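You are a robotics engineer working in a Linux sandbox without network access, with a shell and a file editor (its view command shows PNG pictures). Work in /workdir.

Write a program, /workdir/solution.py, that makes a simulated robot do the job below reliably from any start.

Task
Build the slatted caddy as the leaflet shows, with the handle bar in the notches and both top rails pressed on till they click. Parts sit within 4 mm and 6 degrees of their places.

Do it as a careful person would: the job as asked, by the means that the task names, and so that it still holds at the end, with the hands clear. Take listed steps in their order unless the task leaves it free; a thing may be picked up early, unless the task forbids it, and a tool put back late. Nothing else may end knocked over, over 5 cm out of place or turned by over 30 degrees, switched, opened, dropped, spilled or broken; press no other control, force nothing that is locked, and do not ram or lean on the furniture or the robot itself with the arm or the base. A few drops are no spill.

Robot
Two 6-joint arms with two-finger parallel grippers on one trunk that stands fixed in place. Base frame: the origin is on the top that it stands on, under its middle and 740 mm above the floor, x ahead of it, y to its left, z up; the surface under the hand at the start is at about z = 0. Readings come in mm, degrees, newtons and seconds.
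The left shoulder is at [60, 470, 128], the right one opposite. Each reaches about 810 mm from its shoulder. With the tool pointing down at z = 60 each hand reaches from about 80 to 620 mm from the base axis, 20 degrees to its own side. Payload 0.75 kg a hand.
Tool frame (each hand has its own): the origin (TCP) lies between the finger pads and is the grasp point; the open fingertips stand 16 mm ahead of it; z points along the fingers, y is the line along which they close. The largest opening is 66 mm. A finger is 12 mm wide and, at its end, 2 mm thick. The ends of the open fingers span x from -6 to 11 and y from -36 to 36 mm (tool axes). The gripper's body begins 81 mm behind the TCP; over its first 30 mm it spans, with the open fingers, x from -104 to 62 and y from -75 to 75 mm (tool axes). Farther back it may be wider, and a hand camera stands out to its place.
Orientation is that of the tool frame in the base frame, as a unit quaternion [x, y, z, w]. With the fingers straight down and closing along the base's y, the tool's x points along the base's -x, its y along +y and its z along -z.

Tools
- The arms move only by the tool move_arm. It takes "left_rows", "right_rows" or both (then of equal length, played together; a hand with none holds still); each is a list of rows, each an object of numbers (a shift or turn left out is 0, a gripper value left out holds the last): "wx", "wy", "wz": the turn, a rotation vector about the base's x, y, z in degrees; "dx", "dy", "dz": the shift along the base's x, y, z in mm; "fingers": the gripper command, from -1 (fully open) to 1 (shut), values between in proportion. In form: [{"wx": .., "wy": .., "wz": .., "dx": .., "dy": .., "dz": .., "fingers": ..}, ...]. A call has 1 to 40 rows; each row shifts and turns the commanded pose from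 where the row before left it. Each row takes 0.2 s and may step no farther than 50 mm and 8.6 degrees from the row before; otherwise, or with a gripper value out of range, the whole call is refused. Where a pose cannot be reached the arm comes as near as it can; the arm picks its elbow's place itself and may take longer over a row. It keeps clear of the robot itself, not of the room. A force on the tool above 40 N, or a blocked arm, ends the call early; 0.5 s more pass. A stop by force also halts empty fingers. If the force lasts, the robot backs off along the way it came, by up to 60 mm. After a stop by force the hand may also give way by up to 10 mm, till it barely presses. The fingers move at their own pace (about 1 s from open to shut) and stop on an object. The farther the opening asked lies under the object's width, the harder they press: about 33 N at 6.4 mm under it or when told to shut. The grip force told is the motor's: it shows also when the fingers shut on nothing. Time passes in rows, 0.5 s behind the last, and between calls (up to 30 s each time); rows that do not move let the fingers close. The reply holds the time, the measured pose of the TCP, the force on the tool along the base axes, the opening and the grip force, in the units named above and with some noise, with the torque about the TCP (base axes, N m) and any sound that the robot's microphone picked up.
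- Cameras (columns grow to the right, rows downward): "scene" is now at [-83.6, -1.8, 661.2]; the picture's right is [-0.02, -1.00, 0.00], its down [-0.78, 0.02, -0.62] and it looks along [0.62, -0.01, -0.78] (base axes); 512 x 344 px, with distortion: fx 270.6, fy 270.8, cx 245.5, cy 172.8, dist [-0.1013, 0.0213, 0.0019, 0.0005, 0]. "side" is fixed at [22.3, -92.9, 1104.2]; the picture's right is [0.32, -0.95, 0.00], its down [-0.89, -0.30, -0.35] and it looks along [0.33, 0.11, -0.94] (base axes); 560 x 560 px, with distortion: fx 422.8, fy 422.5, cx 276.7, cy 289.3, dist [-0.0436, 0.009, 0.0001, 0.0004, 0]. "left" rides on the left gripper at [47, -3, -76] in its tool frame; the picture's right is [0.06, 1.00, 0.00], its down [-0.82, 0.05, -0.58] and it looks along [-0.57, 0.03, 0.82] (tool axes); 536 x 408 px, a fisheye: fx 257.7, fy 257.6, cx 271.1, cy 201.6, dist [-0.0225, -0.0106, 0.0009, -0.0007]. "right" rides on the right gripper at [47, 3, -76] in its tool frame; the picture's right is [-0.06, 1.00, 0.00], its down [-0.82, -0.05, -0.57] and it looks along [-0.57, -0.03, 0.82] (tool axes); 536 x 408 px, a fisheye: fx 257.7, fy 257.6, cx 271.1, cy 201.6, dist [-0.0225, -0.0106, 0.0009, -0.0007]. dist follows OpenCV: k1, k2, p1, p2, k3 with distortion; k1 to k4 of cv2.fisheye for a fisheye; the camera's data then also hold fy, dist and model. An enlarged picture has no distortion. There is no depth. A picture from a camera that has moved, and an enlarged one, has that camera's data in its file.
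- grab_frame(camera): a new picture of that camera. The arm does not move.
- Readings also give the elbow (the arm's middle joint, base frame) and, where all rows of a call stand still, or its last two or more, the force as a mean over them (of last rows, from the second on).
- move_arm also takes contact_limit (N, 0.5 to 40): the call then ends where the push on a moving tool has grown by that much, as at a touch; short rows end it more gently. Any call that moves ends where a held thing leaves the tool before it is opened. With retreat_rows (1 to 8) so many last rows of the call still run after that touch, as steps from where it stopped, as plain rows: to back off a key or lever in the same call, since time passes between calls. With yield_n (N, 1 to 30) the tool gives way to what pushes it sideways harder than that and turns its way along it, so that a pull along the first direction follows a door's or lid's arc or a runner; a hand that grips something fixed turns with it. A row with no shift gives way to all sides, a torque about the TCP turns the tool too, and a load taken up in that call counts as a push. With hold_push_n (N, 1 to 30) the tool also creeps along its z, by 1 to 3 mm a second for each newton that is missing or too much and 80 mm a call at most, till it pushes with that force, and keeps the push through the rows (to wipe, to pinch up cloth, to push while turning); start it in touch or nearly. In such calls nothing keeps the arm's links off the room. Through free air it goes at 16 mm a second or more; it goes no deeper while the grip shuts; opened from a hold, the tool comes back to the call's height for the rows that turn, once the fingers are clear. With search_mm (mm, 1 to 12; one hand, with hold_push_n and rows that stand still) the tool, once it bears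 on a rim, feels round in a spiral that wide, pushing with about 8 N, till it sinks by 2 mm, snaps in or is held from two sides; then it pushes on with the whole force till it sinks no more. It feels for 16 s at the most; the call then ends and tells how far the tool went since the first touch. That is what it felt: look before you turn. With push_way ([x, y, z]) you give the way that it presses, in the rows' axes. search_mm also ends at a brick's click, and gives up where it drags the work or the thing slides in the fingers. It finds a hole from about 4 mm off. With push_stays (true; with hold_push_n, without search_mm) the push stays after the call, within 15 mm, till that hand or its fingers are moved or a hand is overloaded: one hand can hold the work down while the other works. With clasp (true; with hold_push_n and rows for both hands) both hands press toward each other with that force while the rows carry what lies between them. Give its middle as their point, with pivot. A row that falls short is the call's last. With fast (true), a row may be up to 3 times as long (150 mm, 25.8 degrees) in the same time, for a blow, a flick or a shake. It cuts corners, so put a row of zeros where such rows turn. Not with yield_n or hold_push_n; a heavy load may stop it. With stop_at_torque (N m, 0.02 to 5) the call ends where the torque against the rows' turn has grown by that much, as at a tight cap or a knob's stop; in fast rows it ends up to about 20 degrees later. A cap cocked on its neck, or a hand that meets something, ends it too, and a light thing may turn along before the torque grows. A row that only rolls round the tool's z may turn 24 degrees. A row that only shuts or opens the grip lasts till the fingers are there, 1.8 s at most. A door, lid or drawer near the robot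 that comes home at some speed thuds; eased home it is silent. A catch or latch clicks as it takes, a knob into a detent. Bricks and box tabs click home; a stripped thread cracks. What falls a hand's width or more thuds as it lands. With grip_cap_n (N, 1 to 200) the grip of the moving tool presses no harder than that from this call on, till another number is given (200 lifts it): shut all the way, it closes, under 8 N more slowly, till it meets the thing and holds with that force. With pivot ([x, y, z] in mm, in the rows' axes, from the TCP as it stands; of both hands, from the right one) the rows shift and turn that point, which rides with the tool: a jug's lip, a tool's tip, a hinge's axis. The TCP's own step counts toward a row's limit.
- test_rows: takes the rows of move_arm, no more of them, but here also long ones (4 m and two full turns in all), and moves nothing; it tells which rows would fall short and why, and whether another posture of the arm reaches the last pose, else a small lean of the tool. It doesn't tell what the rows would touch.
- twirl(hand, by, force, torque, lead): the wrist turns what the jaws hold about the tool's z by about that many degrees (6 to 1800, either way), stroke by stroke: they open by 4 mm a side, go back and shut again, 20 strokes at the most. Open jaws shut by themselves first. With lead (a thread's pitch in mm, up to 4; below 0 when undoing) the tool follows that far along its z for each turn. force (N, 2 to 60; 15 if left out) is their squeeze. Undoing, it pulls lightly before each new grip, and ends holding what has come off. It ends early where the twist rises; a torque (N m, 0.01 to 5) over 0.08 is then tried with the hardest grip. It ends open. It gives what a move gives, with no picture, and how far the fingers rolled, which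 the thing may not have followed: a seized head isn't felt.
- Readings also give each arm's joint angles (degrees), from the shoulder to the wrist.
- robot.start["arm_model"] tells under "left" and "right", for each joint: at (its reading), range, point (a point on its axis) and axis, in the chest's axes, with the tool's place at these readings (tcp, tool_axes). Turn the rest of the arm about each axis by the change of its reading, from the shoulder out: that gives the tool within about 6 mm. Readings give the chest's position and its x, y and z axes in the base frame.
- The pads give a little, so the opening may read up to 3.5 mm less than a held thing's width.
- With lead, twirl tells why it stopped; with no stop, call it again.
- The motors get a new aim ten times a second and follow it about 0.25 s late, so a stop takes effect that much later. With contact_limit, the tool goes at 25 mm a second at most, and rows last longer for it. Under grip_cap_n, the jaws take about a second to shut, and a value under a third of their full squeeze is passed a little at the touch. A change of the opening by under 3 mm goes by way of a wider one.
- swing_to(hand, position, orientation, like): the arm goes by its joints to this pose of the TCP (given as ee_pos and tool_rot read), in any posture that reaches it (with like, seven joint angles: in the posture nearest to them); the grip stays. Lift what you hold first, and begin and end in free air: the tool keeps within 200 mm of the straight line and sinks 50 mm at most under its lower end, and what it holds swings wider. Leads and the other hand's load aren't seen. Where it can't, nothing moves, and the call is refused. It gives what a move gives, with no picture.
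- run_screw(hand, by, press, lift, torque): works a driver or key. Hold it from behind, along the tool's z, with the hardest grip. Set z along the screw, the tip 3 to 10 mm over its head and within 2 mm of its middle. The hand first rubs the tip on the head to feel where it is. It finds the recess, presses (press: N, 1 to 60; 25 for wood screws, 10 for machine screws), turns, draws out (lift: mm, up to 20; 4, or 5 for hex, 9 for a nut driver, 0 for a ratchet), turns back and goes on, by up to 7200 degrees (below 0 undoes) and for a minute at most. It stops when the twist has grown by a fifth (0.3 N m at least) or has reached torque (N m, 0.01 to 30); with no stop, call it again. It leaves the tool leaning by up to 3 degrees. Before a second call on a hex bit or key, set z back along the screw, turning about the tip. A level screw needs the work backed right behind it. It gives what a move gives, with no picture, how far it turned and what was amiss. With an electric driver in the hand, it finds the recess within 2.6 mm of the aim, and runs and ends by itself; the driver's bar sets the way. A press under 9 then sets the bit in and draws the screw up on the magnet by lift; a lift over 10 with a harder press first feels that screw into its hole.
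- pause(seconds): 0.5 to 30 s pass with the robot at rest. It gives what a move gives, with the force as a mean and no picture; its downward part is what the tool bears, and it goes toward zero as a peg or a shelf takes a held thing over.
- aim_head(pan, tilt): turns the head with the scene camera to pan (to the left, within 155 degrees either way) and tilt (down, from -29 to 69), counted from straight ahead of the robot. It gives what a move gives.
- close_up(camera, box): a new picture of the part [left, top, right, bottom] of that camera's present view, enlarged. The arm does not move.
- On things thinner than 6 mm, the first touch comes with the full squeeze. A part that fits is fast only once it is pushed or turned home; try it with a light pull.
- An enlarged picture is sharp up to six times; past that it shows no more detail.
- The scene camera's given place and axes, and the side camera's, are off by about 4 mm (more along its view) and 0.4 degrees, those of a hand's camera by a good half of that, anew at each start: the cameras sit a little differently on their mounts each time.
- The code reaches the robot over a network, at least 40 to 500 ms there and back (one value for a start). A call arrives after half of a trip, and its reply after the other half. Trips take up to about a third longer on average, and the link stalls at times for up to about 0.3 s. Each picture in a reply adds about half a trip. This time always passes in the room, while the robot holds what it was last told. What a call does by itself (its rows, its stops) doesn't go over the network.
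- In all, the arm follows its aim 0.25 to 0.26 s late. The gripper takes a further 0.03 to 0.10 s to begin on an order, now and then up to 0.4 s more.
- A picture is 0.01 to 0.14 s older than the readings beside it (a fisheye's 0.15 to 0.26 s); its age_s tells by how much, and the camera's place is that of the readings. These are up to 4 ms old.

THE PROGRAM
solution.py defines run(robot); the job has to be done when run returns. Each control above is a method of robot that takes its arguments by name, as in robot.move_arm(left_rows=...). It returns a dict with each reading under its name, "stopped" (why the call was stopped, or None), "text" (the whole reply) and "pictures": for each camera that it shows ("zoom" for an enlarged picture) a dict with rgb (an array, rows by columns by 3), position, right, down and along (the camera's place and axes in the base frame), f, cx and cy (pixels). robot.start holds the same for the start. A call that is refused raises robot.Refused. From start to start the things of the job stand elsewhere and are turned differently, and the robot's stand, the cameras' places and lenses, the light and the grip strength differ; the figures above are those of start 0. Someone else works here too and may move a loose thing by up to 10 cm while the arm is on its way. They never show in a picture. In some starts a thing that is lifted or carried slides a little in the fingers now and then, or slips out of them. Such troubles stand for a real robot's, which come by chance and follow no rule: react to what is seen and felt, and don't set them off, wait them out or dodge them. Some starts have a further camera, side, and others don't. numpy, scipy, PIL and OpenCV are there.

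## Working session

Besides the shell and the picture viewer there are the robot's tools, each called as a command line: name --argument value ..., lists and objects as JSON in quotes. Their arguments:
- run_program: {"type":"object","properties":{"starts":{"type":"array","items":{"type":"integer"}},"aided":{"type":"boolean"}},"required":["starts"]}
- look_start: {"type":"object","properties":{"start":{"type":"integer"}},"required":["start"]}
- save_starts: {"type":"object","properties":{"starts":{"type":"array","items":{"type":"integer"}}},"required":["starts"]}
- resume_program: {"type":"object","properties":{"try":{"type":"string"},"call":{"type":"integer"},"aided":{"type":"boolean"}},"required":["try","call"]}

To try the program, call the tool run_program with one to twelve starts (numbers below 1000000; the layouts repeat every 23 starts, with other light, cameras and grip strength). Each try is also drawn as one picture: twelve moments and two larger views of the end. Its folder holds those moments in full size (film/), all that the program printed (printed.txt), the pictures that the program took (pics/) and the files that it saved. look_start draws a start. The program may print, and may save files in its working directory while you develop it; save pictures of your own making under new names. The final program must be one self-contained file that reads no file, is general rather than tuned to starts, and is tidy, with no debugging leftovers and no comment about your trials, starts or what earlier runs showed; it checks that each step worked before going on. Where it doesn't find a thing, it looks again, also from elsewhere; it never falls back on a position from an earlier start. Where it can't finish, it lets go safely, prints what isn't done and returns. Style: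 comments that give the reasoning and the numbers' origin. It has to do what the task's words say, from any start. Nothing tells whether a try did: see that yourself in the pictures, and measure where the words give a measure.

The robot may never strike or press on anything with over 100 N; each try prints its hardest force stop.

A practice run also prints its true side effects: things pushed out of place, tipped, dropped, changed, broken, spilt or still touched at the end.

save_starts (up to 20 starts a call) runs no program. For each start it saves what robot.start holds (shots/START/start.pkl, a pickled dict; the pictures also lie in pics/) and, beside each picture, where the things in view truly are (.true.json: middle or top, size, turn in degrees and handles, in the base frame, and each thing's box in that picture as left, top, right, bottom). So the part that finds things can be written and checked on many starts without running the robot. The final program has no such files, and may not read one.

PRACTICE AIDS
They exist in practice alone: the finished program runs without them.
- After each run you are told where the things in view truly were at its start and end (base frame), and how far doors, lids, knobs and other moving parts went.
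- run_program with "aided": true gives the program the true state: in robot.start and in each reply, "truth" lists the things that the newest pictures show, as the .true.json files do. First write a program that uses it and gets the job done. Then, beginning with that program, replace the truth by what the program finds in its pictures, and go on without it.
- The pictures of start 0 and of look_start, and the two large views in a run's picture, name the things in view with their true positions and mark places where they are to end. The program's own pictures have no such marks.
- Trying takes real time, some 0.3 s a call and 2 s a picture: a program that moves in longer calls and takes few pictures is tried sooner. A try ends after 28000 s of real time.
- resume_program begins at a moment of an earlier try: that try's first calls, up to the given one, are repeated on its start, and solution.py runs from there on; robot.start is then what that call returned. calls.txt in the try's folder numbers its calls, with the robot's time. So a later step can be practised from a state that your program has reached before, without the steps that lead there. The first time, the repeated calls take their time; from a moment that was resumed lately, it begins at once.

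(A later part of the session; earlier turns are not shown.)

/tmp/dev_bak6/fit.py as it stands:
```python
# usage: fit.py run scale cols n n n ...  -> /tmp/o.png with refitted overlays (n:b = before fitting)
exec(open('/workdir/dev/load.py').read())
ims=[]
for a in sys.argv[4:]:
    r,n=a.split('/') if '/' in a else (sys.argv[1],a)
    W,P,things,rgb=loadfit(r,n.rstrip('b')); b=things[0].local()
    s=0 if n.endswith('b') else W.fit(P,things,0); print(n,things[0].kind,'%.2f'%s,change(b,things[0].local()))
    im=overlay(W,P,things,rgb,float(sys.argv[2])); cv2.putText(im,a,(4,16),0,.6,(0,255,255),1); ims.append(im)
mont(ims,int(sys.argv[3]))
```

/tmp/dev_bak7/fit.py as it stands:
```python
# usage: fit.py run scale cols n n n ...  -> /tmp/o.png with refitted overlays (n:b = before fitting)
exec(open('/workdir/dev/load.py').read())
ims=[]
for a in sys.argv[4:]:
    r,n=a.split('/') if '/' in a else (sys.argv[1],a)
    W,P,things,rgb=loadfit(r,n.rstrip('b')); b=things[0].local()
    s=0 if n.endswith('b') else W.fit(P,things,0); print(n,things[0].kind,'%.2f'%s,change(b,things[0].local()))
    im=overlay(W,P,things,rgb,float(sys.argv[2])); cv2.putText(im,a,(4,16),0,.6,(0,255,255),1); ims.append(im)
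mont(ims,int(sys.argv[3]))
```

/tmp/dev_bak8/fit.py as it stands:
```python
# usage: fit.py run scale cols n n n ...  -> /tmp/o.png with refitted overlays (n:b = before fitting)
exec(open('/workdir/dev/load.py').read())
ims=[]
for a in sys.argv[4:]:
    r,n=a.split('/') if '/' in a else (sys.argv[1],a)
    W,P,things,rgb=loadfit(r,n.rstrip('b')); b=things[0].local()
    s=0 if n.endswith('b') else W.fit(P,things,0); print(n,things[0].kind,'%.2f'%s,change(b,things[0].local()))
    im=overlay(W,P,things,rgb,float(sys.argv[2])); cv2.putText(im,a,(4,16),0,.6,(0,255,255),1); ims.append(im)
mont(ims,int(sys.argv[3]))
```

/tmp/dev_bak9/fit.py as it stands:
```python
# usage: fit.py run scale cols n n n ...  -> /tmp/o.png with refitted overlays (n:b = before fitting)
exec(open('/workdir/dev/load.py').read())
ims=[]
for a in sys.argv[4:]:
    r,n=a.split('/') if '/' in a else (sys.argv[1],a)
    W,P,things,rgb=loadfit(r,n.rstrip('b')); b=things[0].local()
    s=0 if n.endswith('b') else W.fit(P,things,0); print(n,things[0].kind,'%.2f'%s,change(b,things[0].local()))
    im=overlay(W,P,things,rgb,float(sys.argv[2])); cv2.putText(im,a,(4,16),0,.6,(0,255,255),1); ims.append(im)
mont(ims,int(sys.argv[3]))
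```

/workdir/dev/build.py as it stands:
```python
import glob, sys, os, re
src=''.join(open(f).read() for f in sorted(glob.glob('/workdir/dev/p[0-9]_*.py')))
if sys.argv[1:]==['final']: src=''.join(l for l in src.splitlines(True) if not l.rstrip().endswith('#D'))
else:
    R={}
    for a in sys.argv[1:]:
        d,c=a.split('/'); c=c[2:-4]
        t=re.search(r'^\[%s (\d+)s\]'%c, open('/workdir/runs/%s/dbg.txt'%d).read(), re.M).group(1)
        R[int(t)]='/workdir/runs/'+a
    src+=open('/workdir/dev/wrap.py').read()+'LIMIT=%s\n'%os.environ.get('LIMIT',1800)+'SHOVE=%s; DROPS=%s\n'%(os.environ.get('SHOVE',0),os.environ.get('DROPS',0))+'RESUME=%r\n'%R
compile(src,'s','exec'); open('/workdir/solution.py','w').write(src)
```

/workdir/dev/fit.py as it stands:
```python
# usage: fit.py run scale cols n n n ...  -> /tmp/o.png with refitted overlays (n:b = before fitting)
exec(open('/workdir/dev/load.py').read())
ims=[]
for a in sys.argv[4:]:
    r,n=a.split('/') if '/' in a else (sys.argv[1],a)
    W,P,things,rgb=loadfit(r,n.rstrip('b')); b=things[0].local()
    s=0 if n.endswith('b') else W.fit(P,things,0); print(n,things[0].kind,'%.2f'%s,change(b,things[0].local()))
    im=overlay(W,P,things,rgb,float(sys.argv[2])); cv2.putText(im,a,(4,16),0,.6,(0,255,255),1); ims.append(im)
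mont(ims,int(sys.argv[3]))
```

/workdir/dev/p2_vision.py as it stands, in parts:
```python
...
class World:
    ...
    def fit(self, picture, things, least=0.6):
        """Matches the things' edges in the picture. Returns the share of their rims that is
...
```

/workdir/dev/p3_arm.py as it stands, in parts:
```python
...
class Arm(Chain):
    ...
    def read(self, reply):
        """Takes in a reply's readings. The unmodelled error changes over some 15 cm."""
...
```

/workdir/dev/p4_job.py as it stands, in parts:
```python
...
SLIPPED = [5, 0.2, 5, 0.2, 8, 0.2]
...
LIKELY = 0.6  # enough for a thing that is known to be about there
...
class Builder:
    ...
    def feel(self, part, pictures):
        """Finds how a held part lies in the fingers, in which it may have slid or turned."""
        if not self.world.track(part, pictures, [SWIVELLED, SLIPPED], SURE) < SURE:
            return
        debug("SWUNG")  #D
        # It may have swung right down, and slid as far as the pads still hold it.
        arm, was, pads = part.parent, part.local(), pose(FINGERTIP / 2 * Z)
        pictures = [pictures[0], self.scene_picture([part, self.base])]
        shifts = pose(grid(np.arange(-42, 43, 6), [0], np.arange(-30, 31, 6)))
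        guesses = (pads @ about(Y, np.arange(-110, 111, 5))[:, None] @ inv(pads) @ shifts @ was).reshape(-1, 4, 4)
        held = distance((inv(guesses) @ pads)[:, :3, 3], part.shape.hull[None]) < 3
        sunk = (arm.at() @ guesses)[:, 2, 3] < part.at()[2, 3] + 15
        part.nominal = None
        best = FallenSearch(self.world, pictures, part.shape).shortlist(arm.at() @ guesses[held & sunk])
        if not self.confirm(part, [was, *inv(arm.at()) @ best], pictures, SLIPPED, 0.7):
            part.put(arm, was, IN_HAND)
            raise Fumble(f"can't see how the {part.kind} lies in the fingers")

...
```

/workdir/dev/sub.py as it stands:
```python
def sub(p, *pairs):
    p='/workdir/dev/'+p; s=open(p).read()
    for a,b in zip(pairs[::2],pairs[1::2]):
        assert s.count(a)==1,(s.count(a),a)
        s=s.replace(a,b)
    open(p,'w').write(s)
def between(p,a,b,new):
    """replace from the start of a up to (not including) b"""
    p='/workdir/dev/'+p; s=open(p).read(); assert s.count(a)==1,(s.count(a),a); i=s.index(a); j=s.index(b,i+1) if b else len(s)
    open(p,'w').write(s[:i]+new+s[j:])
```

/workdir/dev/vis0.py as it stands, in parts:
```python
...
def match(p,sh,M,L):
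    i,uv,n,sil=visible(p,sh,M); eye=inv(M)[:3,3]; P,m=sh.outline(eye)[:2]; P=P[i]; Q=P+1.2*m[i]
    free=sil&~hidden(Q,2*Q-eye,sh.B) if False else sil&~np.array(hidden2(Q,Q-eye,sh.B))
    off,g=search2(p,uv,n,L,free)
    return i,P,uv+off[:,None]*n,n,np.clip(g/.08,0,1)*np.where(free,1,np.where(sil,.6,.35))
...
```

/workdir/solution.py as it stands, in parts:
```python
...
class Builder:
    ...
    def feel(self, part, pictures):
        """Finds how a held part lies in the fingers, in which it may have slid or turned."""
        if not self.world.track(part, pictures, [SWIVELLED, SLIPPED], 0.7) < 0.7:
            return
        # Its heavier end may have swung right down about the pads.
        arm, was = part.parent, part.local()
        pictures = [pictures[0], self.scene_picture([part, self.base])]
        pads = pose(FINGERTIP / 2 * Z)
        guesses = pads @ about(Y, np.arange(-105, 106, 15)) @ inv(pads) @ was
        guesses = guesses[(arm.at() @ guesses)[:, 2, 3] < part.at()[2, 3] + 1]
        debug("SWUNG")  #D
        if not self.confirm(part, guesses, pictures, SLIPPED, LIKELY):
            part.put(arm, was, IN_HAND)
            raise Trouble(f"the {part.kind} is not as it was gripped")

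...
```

```bash
cd /workdir && cat > /tmp/t5.py <<'EOF'
import glob,re,numpy as np,collections
R=[];H=[]
for f in sorted(glob.glob('/workdir/runs/03[0-2]*/dbg.txt')):
    G=collections.defaultdict(list); L=open(f).read().split('\n')
    for l in L:
        m=re.match(r'\[(\d+) \d+s\]\s+fit(\d+) (\w+) ([a-z ]+)x(\d+) ([\d.]+)',l)
        if m: G[int(m[1])].append((m[3],m[4],int(m[5]),float(m[6]),m[2]))
    seated={int(re.match(r'\[(\d+)',l)[1]) for l in L if 'SEATED' in l or 'fallen' in l or 'SWUNG' in l}
    inh={int(re.match(r'\[(\d+)',l)[1]) for l in L if 'in hand' in l}
    for c,g in G.items():
        if c in inh: H.append((max(x[3] for x in g),f.split('/')[3],g[0][4],g[0][1]))
        if c in seated or g[0][1]!='base' or g[0][0]=='scene': continue
        p=[x for x in g if x[1]!='base']
        if len(p)>=2: R.append((max((p[i][3]+p[i+1][3])/2 for i in range(0,len(p)-1,2)),f.split('/')[3],p[0][4],p[0][1],p[0][3],p[1][3]))
R.sort(); H.sort(); print(len(R),np.percentile([r[0] for r in R],[.5,1,2,5,10,50]).round(2)); [print(r) for r in R[:9]]; print(len(H),H[:5])
EOF
python /tmp/t5.py
```

```text
1094 [0.46 0.47 0.48 0.5  0.92 1.  ]
(0.43, '031_start263', '177', 'notched slat', 0.86, 0.0)
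(0.43, '032_start8', '173', 'long slat', 0.47, 0.0)
(0.45, '030_start236', '97', 'end slat', 0.9, 0.0)
(0.455, '030_start234', '108', 'end slat', 0.91, 0.0)
(0.455, '030_start236', '183', 'notched slat', 0.91, 0.0)
(0.455, '031_start259', '89', 'end slat', 0.91, 0.0)
(0.465, '030_start239', '145', 'long slat', 0.93, 0.0)
(0.465, '032_start12', '123', 'end slat', 0.93, 0.0)
(0.465, '032_start12', '228', 'notched slat', 0.93, 0.0)
380 [(0.72, '030_start232', '181', 'notched slat'), (0.77, '032_start12', '271', 'top rail'), (0.9, '030_start236', '154', 'notched slat'), (0.95, '031_start259', '59', 'end slat'), (0.96, '030_start236', '172', 'notched slat')]
```

```bash
cd /workdir && sed -i 's/(p\[i\]\[3\]+p\[i+1\]\[3\])\/2/np.mean([v for v in (p[i][3],p[i+1][3]) if v>0] or [0])/' /tmp/t5.py && python /tmp/t5.py | head -8; python dev/fit.py 030_start232 0.8 3 181 032_start12/271 030_start236/154 >/dev/null; grep -A4 -E "fit181 " runs/030_start232/dbg.txt | cut -c1-110;  grep -A4 -E "fit271 " runs/032_start12/dbg.txt | cut -c1-110
```

```text
1094 [0.74 0.83 0.88 0.92 0.94 1.  ]
(np.float64(0.535), '032_start8', '114', 'long slat', 0.17, 0.19)
(np.float64(0.675), '031_start258', '64', 'long slat', 0.87, 0.48)
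(np.float64(0.6799999999999999), '031_start258', '100', 'long slat', 0.61, 0.6)
(np.float64(0.71), '031_start258', '88', 'long slat', 0.98, 0.44)
(np.float64(0.735), '031_start258', '124', 'long slat', 0.77, 0.66)
(np.float64(0.735), '031_start258', '130', 'long slat', 0.57, 0.19)
(np.float64(0.74), '031_start264', '77', 'end slat', 0.91, 0.57)
[276 543s]    fit181 right notched slatx1 0.63 d=1.8/3.2
[276 543s]    fit182 right notched slatx1 0.72 d=7.8/6.8
[276 543s] in hand [0.9 0.1 8.3 0.2 7.  0. ] 11.0
[276 543s] checkpoint
[277 543s] PLAN put notched slat right [100.    0.   83.5] [ 85.7  26.6  78.2 -13.9  67.5  60.9]
[481 1115s]    fit271 right top railx1 0.07 d=0.0/0.0
[481 1115s]    fit272 right top railx1 0.77 d=3.0/29.6
[481 1115s] in hand [ -2.5   0.1  -1.   -0.9 -29.6   0.7] 39.2
[481 1115s] checkpoint
[481 1115s] PLAN put top rail right [-103.     0.   113.5] [  66.5    4.9  111.8  -37.7   42.9 -112.4]
```

View /tmp/o.png

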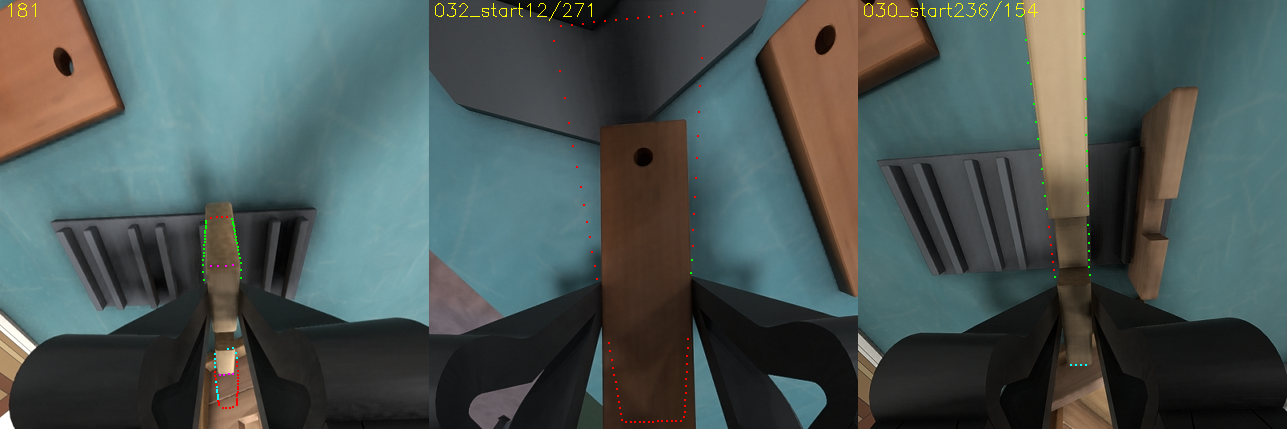

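```bash
cd /workdir && python - <<'EOF'
exec(open('/workdir/dev/sub.py').read())
sub('p4_job.py','pictures, SLIPPED, 0.7):','pictures, SLIPPED, LIKELY):')
EOF
cp -r dev /tmp/dev_bak10; DROPS=0.25 LIMIT=2700 python dev/build.py && tail -3 solution.py
```

```text
LIMIT=2700
SHOVE=0; DROPS=0.25
RESUME={}
```

run_program --starts '[10,16,17,18,19,20,21,23]' --aided true

```text
start 10: the program ran to its end; ended at 2871 s after 743 calls; force stops 0; side effects: none; picture: runs/033_start10/film.png
truly, at the start (base frame, mm): caddy base middle [187.0, -56.0, 59.0], turned 106.0 degrees; long side slat middle [123.0, 305.0, 31.0], turned -124.0 degrees; plain end slat middle [278.0, -270.0, 31.0], turned -90.0 degrees; long side slat middle [166.0, 276.0, 31.0], turned -124.0 degrees; plain end slat middle [226.0, -270.0, 31.0], turned -90.0 degrees; long side slat middle [209.0, 247.0, 31.0], turned -124.0 degrees; notched end slat middle [174.0, -270.0, 31.0], turned -90.0 degrees; long side slat middle [252.0, 218.0, 31.0], turned -124.0 degrees; notched end slat middle [122.0, -270.0, 31.0], turned -90.0 degrees; handle bar middle [352.0, 205.0, 9.0], turned -89.0 degrees; top rail middle [276.0, -365.0, 8.0], turned -88.0 degrees; top rail middle [355.0, -504.0, 8.0], turned -163.0 degrees; leaflet middle [519.0, -85.0, 133.0], turned -90.0 degrees; slat holder middle [187.0, 261.0, 10.0], turned -124.0 degrees; slat holder middle [200.0, -270.0, 10.0], turned -90.0 degrees
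truly, at the end (base frame, mm): caddy base middle [187.0, -56.0, 59.0], turned 106.0 degrees; long side slat middle [247.0, -39.0, 39.0], turned -74.0 degrees; plain end slat middle [172.0, 53.0, 68.0], turned 25.0 degrees; long side slat middle [127.0, -73.0, 39.0], turned 106.0 degrees; plain end slat middle [215.0, -152.0, 39.0], turned -164.0 degrees; long side slat middle [209.0, 247.0, 31.0], turned -124.0 degrees; notched end slat middle [174.0, -270.0, 31.0], turned -90.0 degrees; long side slat middle [252.0, 218.0, 31.0], turned -124.0 degrees; notched end slat middle [122.0, -270.0, 31.0], turned -90.0 degrees; handle bar middle [352.0, 205.0, 9.0], turned -89.0 degrees; top rail middle [276.0, -365.0, 8.0], turned -88.0 degrees; top rail middle [355.0, -504.0, 8.0], turned -163.0 degrees; leaflet middle [519.0, -85.0, 133.0], turned -90.0 degrees; slat holder middle [187.0, 261.0, 10.0], turned -124.0 degrees; slat holder middle [200.0, -270.0, 10.0], turned -90.0 degrees
Setback: the left arm was held up (induced drop).
Setback: the left arm was held up (induced drop).
Setback: the right arm was held up (induced drop).
Setback: can't see the end slat.
Setback: can't see the end slat.
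Setback: can't see the end slat.
Setback: can't see the end slat.
Setback: can't see the end slat.
Setback: can't see the end slat.
Setback: can't see the end slat.
line 2132, in call
    if time.time() - _S['t0'] > LIMIT: raise SystemError('real time limit')
                                       ^^^^^^^^^^^^^^^^^^^^^^^^^^^^^^^^^^^^
SystemError: real time limit

real 2705s cpu 1401s

start 16: the program ran to its end; ended at 991 s after 442 calls; force stops 0; side effects: none; picture: runs/033_start16/film.png
truly, at the start (base frame, mm): caddy base middle [213.0, -37.0, 59.0], turned 9.0 degrees; long side slat middle [174.0, 211.0, 31.0], turned -106.0 degrees; plain end slat middle [378.0, -263.0, 31.0], turned -80.0 degrees; long side slat middle [224.0, 196.0, 31.0], turned -106.0 degrees; plain end slat middle [327.0, -272.0, 31.0], turned -80.0 degrees; long side slat middle [274.0, 181.0, 31.0], turned -106.0 degrees; notched end slat middle [275.0, -281.0, 31.0], turned -80.0 degrees; long side slat middle [324.0, 167.0, 31.0], turned -106.0 degrees; notched end slat middle [224.0, -291.0, 31.0], turned -80.0 degrees; handle bar middle [435.0, -59.0, 9.0], turned 98.0 degrees; top rail middle [485.0, -391.0, 8.0], turned 175.0 degrees; top rail middle [345.0, -471.0, 8.0], turned 124.0 degrees; slat holder middle [249.0, 189.0, 10.0], turned -106.0 degrees; slat holder middle [301.0, -277.0, 10.0], turned -80.0 degrees; leaflet middle [621.0, 38.0, 133.0], turned -93.0 degrees
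truly, at the end (base frame, mm): caddy base middle [218.0, -20.0, 59.0], turned -36.0 degrees; long side slat middle [255.0, 29.0, 39.0], turned 144.0 degrees; plain end slat middle [136.0, 38.0, 39.0], turned 55.0 degrees; long side slat middle [181.0, -71.0, 39.0], turned -36.0 degrees; plain end slat middle [299.0, -78.0, 39.0], turned -125.0 degrees; long side slat middle [255.0, 29.0, 84.0], turned 144.0 degrees; notched end slat middle [137.0, 38.0, 84.0], turned -125.0 degrees; long side slat middle [182.0, -71.0, 84.0], turned 144.0 degrees; notched end slat middle [299.0, -78.0, 84.0], turned 55.0 degrees; handle bar middle [218.0, -20.0, 97.0], turned -35.0 degrees; top rail middle [134.0, 40.0, 114.0], turned -35.0 degrees; top rail middle [301.0, -80.0, 114.0], turned -35.0 degrees; slat holder middle [301.0, -277.0, 10.0], turned -80.0 degrees
Setback: the left arm was held up (induced drop).
The caddy is built.
real 849s cpu 110s

start 17: the program ran to its end; ended at 1282 s after 637 calls; force stops 0; side effects: none; picture: runs/033_start17/film.png
truly, at the start (base frame, mm): caddy base middle [237.0, -35.0, 59.0], turned -42.0 degrees; long side slat middle [144.0, 210.0, 31.0], turned -75.0 degrees; plain end slat middle [376.0, -263.0, 31.0], turned -90.0 degrees; long side slat middle [195.0, 224.0, 31.0], turned -75.0 degrees; plain end slat middle [324.0, -263.0, 31.0], turned -90.0 degrees; long side slat middle [245.0, 237.0, 31.0], turned -75.0 degrees; notched end slat middle [272.0, -263.0, 31.0], turned -90.0 degrees; long side slat middle [295.0, 250.0, 31.0], turned -75.0 degrees; notched end slat middle [220.0, -262.0, 31.0], turned -90.0 degrees; handle bar middle [485.0, 268.0, 9.0], turned 16.0 degrees; top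 rail middle [422.0, -74.0, 8.0], turned -1.0 degrees; top rail middle [370.0, -401.0, 8.0], turned 101.0 degrees; slat holder middle [220.0, 230.0, 10.0], turned -75.0 degrees; slat holder middle [298.0, -263.0, 10.0], turned -90.0 degrees; leaflet middle [606.0, -36.0, 133.0], turned -85.0 degrees
truly, at the end (base frame, mm): caddy base middle [154.0, -98.0, 59.0], turned -76.0 degrees; long side slat middle [214.0, -85.0, 39.0], turned -76.0 degrees; plain end slat middle [131.0, -1.0, 39.0], turned 14.0 degrees; long side slat middle [93.0, -114.0, 39.0], turned -76.0 degrees; plain end slat middle [178.0, -195.0, 39.0], turned -166.0 degrees; long side slat middle [214.0, -83.0, 84.0], turned -76.0 degrees; notched end slat middle [131.0, 0.0, 84.0], turned -166.0 degrees; long side slat middle [93.0, -112.0, 84.0], turned 104.0 degrees; notched end slat middle [178.0, -195.0, 84.0], turned 14.0 degrees; handle bar middle [155.0, -97.0, 97.0], turned -77.0 degrees; top rail middle [129.0, 2.0, 114.0], turned -76.0 degrees; top rail middle [178.0, -198.0, 114.0], turned 104.0 degrees; slat holder middle [298.0, -263.0, 10.0], turned -90.0 degrees; slat holder middle [220.0, 230.0, 10.0], turned -75.0 degrees
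Setback: the left arm was held up (induced drop).
Setback: the right arm was held up (induced drop).
Setback: the left arm was held up (induced drop).
Setback: the handle bar is not where it was.
Setback: the right arm was held up (induced drop).
Setback: the base is not where it was.
Setback: the base is not where it was.
Setback: the base is not where it was.
Setback: the right arm was held up (induced drop).
The caddy is built.
real 1198s cpu 203s

start 18: the program ran to its end; ended at 1283 s after 570 calls; force stops 0; side effects: none; picture: runs/033_start18/film.png
truly, at the start (base frame, mm): caddy base middle [197.0, -47.0, 59.0], turned 6.0 degrees; long side slat middle [107.0, 253.0, 31.0], turned -122.0 degrees; plain end slat middle [366.0, -269.0, 31.0], turned -85.0 degrees; long side slat middle [151.0, 225.0, 31.0], turned -122.0 degrees; plain end slat middle [314.0, -273.0, 31.0], turned -85.0 degrees; long side slat middle [196.0, 198.0, 31.0], turned -122.0 degrees; notched end slat middle [262.0, -278.0, 31.0], turned -85.0 degrees; long side slat middle [240.0, 170.0, 31.0], turned -122.0 degrees; notched end slat middle [211.0, -282.0, 31.0], turned -85.0 degrees; handle bar middle [421.0, 233.0, 9.0], turned 18.0 degrees; top rail middle [325.0, -370.0, 8.0], turned -92.0 degrees; top rail middle [288.0, -522.0, 8.0], turned 65.0 degrees; slat holder middle [288.0, -275.0, 10.0], turned -85.0 degrees; leaflet middle [566.0, -58.0, 133.0], turned -85.0 degrees; slat holder middle [173.0, 212.0, 10.0], turned -122.0 degrees
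truly, at the end (base frame, mm): caddy base middle [223.0, -34.0, 59.0], turned -32.0 degrees; long side slat middle [257.0, 18.0, 39.0], turned 148.0 degrees; plain end slat middle [138.0, 20.0, 39.0], turned -122.0 degrees; long side slat middle [189.0, -86.0, 39.0], turned -32.0 degrees; plain end slat middle [308.0, -87.0, 39.0], turned -122.0 degrees; long side slat middle [257.0, 18.0, 84.0], turned 148.0 degrees; notched end slat middle [138.0, 20.0, 84.0], turned -122.0 degrees; long side slat middle [191.0, -87.0, 84.0], turned -32.0 degrees; notched end slat middle [243.0, -65.0, 22.0], turned 129.0 degrees; handle bar middle [421.0, 233.0, 9.0], turned 18.0 degrees; top rail middle [325.0, -370.0, 8.0], turned -92.0 degrees; top rail middle [288.0, -522.0, 8.0], turned 65.0 degrees; slat holder middle [288.0, -275.0, 10.0], turned -85.0 degrees
Setback: the right arm was held up (induced drop).
Setback: the notched slat is not in its place.
Setback: no hand can take the notched slat to its place.
Setback: no hand can take the notched slat to its place.
Setback: no hand can take the notched slat to its place.
Setback: no hand can take the notched slat to its place.
Setback: no hand can take the notched slat to its place.
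Setback: no hand can take the notched slat to its place.
Setback: no hand can take the notched slat to its place.
Setback: no hand can take the notched slat to its place.
Setback: no hand can take the notched slat to its place.
Not done. Not in place: notched slat, handle bar, top rail, top rail
real 1248s cpu 354s

start 19: the program ran to its end; ended at 1511 s after 617 calls; force stops 0; side effects: none; picture: runs/033_start19/film.png
truly, at the start (base frame, mm): caddy base middle [263.0, -34.0, 59.0], turned -99.0 degrees; long side slat middle [162.0, 252.0, 31.0], turned -95.0 degrees; plain end slat middle [314.0, -279.0, 31.0], turned -100.0 degrees; long side slat middle [214.0, 247.0, 31.0], turned -95.0 degrees; plain end slat middle [262.0, -270.0, 31.0], turned -100.0 degrees; long side slat middle [265.0, 242.0, 31.0], turned -95.0 degrees; notched end slat middle [211.0, -261.0, 31.0], turned -100.0 degrees; long side slat middle [317.0, 237.0, 31.0], turned -95.0 degrees; notched end slat middle [160.0, -251.0, 31.0], turned -100.0 degrees; handle bar middle [456.0, 225.0, 9.0], turned -122.0 degrees; top rail middle [327.0, -400.0, 8.0], turned -75.0 degrees; top rail middle [256.0, -505.0, 8.0], turned 100.0 degrees; slat holder middle [239.0, 245.0, 10.0], turned -95.0 degrees; slat holder middle [237.0, -265.0, 10.0], turned -100.0 degrees; leaflet middle [567.0, -121.0, 133.0], turned -93.0 degrees
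truly, at the end (base frame, mm): caddy base middle [207.0, -33.0, 59.0], turned -62.0 degrees; long side slat middle [262.0, -4.0, 39.0], turned 118.0 degrees; plain end slat middle [161.0, 56.0, 39.0], turned -152.0 degrees; long side slat middle [152.0, -63.0, 39.0], turned 118.0 degrees; plain end slat middle [253.0, -121.0, 39.0], turned -152.0 degrees; long side slat middle [262.0, -4.0, 84.0], turned -62.0 degrees; notched end slat middle [253.0, -122.0, 84.0], turned -152.0 degrees; long side slat middle [152.0, -62.0, 84.0], turned -62.0 degrees; notched end slat middle [160.0, 56.0, 84.0], turned -152.0 degrees; handle bar middle [206.0, -34.0, 97.0], turned -62.0 degrees; top rail middle [159.0, 58.0, 114.0], turned -62.0 degrees; top rail middle [255.0, -124.0, 114.0], turned -62.0 degrees; slat holder middle [237.0, -265.0, 10.0], turned -100.0 degrees; slat holder middle [239.0, 245.0, 10.0], turned -95.0 degrees
Setback: the right arm was held up (induced drop).
Setback: the right arm was held up (None).
Setback: the end slat has slipped in the fingers.
Setback: the left arm was held up (induced drop).
Setback: the right arm was held up (induced drop).
Setback: the right arm was held up (induced drop).
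The caddy is built.
real 1280s cpu 221s

start 20: the program ran to its end; ended at 1016 s after 530 calls; force stops 0; side effects: none; picture: runs/033_start20/film.png
truly, at the start (base frame, mm): caddy base middle [202.0, 8.0, 59.0], turned -79.0 degrees; long side slat middle [205.0, 262.0, 31.0], turned -85.0 degrees; plain end slat middle [391.0, -261.0, 31.0], turned -68.0 degrees; long side slat middle [257.0, 266.0, 31.0], turned -85.0 degrees; plain end slat middle [343.0, -281.0, 31.0], turned -68.0 degrees; long side slat middle [309.0, 271.0, 31.0], turned -85.0 degrees; notched end slat middle [295.0, -300.0, 31.0], turned -68.0 degrees; long side slat middle [361.0, 275.0, 31.0], turned -85.0 degrees; notched end slat middle [247.0, -320.0, 31.0], turned -68.0 degrees; handle bar middle [539.0, 295.0, 9.0], turned 85.0 degrees; top rail middle [274.0, -546.0, 8.0], turned -83.0 degrees; top rail middle [221.0, -431.0, 8.0], turned -96.0 degrees; slat holder middle [283.0, 268.0, 10.0], turned -85.0 degrees; slat holder middle [319.0, -291.0, 10.0], turned -68.0 degrees; leaflet middle [595.0, -125.0, 133.0], turned -84.0 degrees
truly, at the end (base frame, mm): caddy base middle [180.0, -79.0, 59.0], turned -78.0 degrees; long side slat middle [119.0, -94.0, 39.0], turned 102.0 degrees; plain end slat middle [202.0, -176.0, 39.0], turned -167.0 degrees; long side slat middle [240.0, -66.0, 39.0], turned 102.0 degrees; plain end slat middle [159.0, 19.0, 39.0], turned -168.0 degrees; long side slat middle [119.0, -94.0, 84.0], turned -78.0 degrees; notched end slat middle [158.0, 19.0, 84.0], turned -168.0 degrees; long side slat middle [241.0, -67.0, 84.0], turned -78.0 degrees; notched end slat middle [200.0, -177.0, 84.0], turned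 -168.0 degrees; handle bar middle [179.0, -81.0, 97.0], turned 102.0 degrees; top rail middle [158.0, 22.0, 114.0], turned -78.0 degrees; top rail middle [202.0, -180.0, 114.0], turned 103.0 degrees; slat holder middle [318.0, -291.0, 10.0], turned -68.0 degrees; slat holder middle [283.0, 268.0, 10.0], turned -85.0 degrees
Setback: the base is not where it was.
Setback: the left arm was held up (induced drop).
Setback: the right arm was held up (induced drop).
Setback: the right arm was held up (induced drop).
Setback: the top rail is not where it was.
Setback: the top rail has slipped in the fingers.
The caddy is built.
real 965s cpu 177s

start 21: the program ran to its end; ended at 1344 s after 522 calls; force stops 0; side effects: none; picture: runs/033_start21/film.png
truly, at the start (base frame, mm): caddy base middle [338.0, -10.0, 59.0], turned -91.0 degrees; long side slat middle [126.0, 257.0, 31.0], turned -99.0 degrees; plain end slat middle [303.0, -218.0, 31.0], turned -94.0 degrees; long side slat middle [177.0, 249.0, 31.0], turned -99.0 degrees; plain end slat middle [251.0, -214.0, 31.0], turned -94.0 degrees; long side slat middle [228.0, 240.0, 31.0], turned -99.0 degrees; notched end slat middle [199.0, -210.0, 31.0], turned -94.0 degrees; long side slat middle [280.0, 232.0, 31.0], turned -99.0 degrees; notched end slat middle [147.0, -206.0, 31.0], turned -94.0 degrees; handle bar middle [420.0, 317.0, 9.0], turned 141.0 degrees; top rail middle [210.0, -327.0, 8.0], turned 94.0 degrees; top rail middle [433.0, -415.0, 8.0], turned -162.0 degrees; slat holder middle [225.0, -212.0, 10.0], turned -94.0 degrees; leaflet middle [609.0, -50.0, 133.0], turned -93.0 degrees; slat holder middle [203.0, 244.0, 10.0], turned -99.0 degrees
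truly, at the end (base frame, mm): caddy base middle [218.0, -13.0, 59.0], turned -23.0 degrees; long side slat middle [243.0, 43.0, 39.0], turned 157.0 degrees; plain end slat middle [126.0, 27.0, 39.0], turned 67.0 degrees; long side slat middle [195.0, -71.0, 39.0], turned 157.0 degrees; plain end slat middle [310.0, -54.0, 39.0], turned -113.0 degrees; long side slat middle [242.0, 43.0, 84.0], turned 157.0 degrees; notched end slat middle [310.0, -54.0, 84.0], turned -113.0 degrees; long side slat middle [193.0, -70.0, 84.0], turned 157.0 degrees; notched end slat middle [126.0, 27.0, 84.0], turned -113.0 degrees; handle bar middle [218.0, -14.0, 97.0], turned 156.0 degrees; top rail middle [313.0, -54.0, 114.0], turned -23.0 degrees; top rail middle [124.0, 27.0, 114.0], turned -23.0 degrees; slat holder middle [203.0, 244.0, 10.0], turned -99.0 degrees; slat holder middle [225.0, -212.0, 10.0], turned -94.0 degrees
Setback: the left arm was held up (induced drop).
Setback: the right arm was held up (induced drop).
Setback: the right arm was held up (induced drop).
Setback: the left arm was held up (induced drop).
The caddy is built.
real 1181s cpu 229s

start 23: the program ran to its end; ended at 1019 s after 514 calls; force stops 0; side effects: none; picture: runs/033_start23/film.png
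truly, at the start (base frame, mm): caddy base middle [249.0, 59.0, 59.0], turned 142.0 degrees; long side slat middle [205.0, 372.0, 31.0], turned -101.0 degrees; plain end slat middle [378.0, -170.0, 31.0], turned -90.0 degrees; long side slat middle [256.0, 362.0, 31.0], turned -101.0 degrees; plain end slat middle [326.0, -170.0, 31.0], turned -90.0 degrees; long side slat middle [307.0, 352.0, 31.0], turned -101.0 degrees; notched end slat middle [274.0, -170.0, 31.0], turned -90.0 degrees; long side slat middle [358.0, 342.0, 31.0], turned -101.0 degrees; notched end slat middle [222.0, -170.0, 31.0], turned -90.0 degrees; handle bar middle [640.0, 339.0, 9.0], turned -58.0 degrees; top rail middle [196.0, -295.0, 8.0], turned 113.0 degrees; top rail middle [411.0, -397.0, 8.0], turned 34.0 degrees; slat holder middle [300.0, -170.0, 10.0], turned -90.0 degrees; slat holder middle [282.0, 357.0, 10.0], turned -101.0 degrees; leaflet middle [617.0, -31.0, 133.0], turned -88.0 degrees
truly, at the end (base frame, mm): caddy base middle [230.0, 19.0, 59.0], turned 157.0 degrees; long side slat middle [254.0, 76.0, 39.0], turned 157.0 degrees; plain end slat middle [322.0, -22.0, 39.0], turned -113.0 degrees; long side slat middle [206.0, -40.0, 39.0], turned 157.0 degrees; plain end slat middle [138.0, 59.0, 39.0], turned 67.0 degrees; long side slat middle [253.0, 76.0, 84.0], turned 157.0 degrees; notched end slat middle [137.0, 58.0, 84.0], turned -113.0 degrees; long side slat middle [206.0, -39.0, 84.0], turned 157.0 degrees; notched end slat middle [321.0, -21.0, 84.0], turned -113.0 degrees; handle bar middle [230.0, 18.0, 97.0], turned -23.0 degrees; top rail middle [324.0, -22.0, 114.0], turned -23.0 degrees; top rail middle [135.0, 59.0, 114.0], turned 157.0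 degrees; slat holder middle [280.0, 357.0, 10.0], turned -101.0 degrees
Setback: the right arm was held up (induced drop).
Setback: the left arm was held up (induced drop).
Setback: the right arm was held up (induced drop).
The caddy is built.
real 952s cpu 145s
```

```bash
cd /workdir && tail -3 solution.py && wc -l dev/p*.py && ls runs | tail -20
```

```text
LIMIT=2700
SHOVE=0; DROPS=0.25
RESUME={}
   282 dev/p1_geom.py
   513 dev/p2_vision.py
   282 dev/p3_arm.py
  1028 dev/p4_job.py
    34 dev/plan.py
  2139 total
031_start261
031_start262
031_start263
031_start264
032_start10
032_start11
032_start12
032_start14
032_start15
032_start16
032_start7
032_start8
033_start10
033_start16
033_start17
033_start18
033_start19
033_start20
033_start21
033_start23
```

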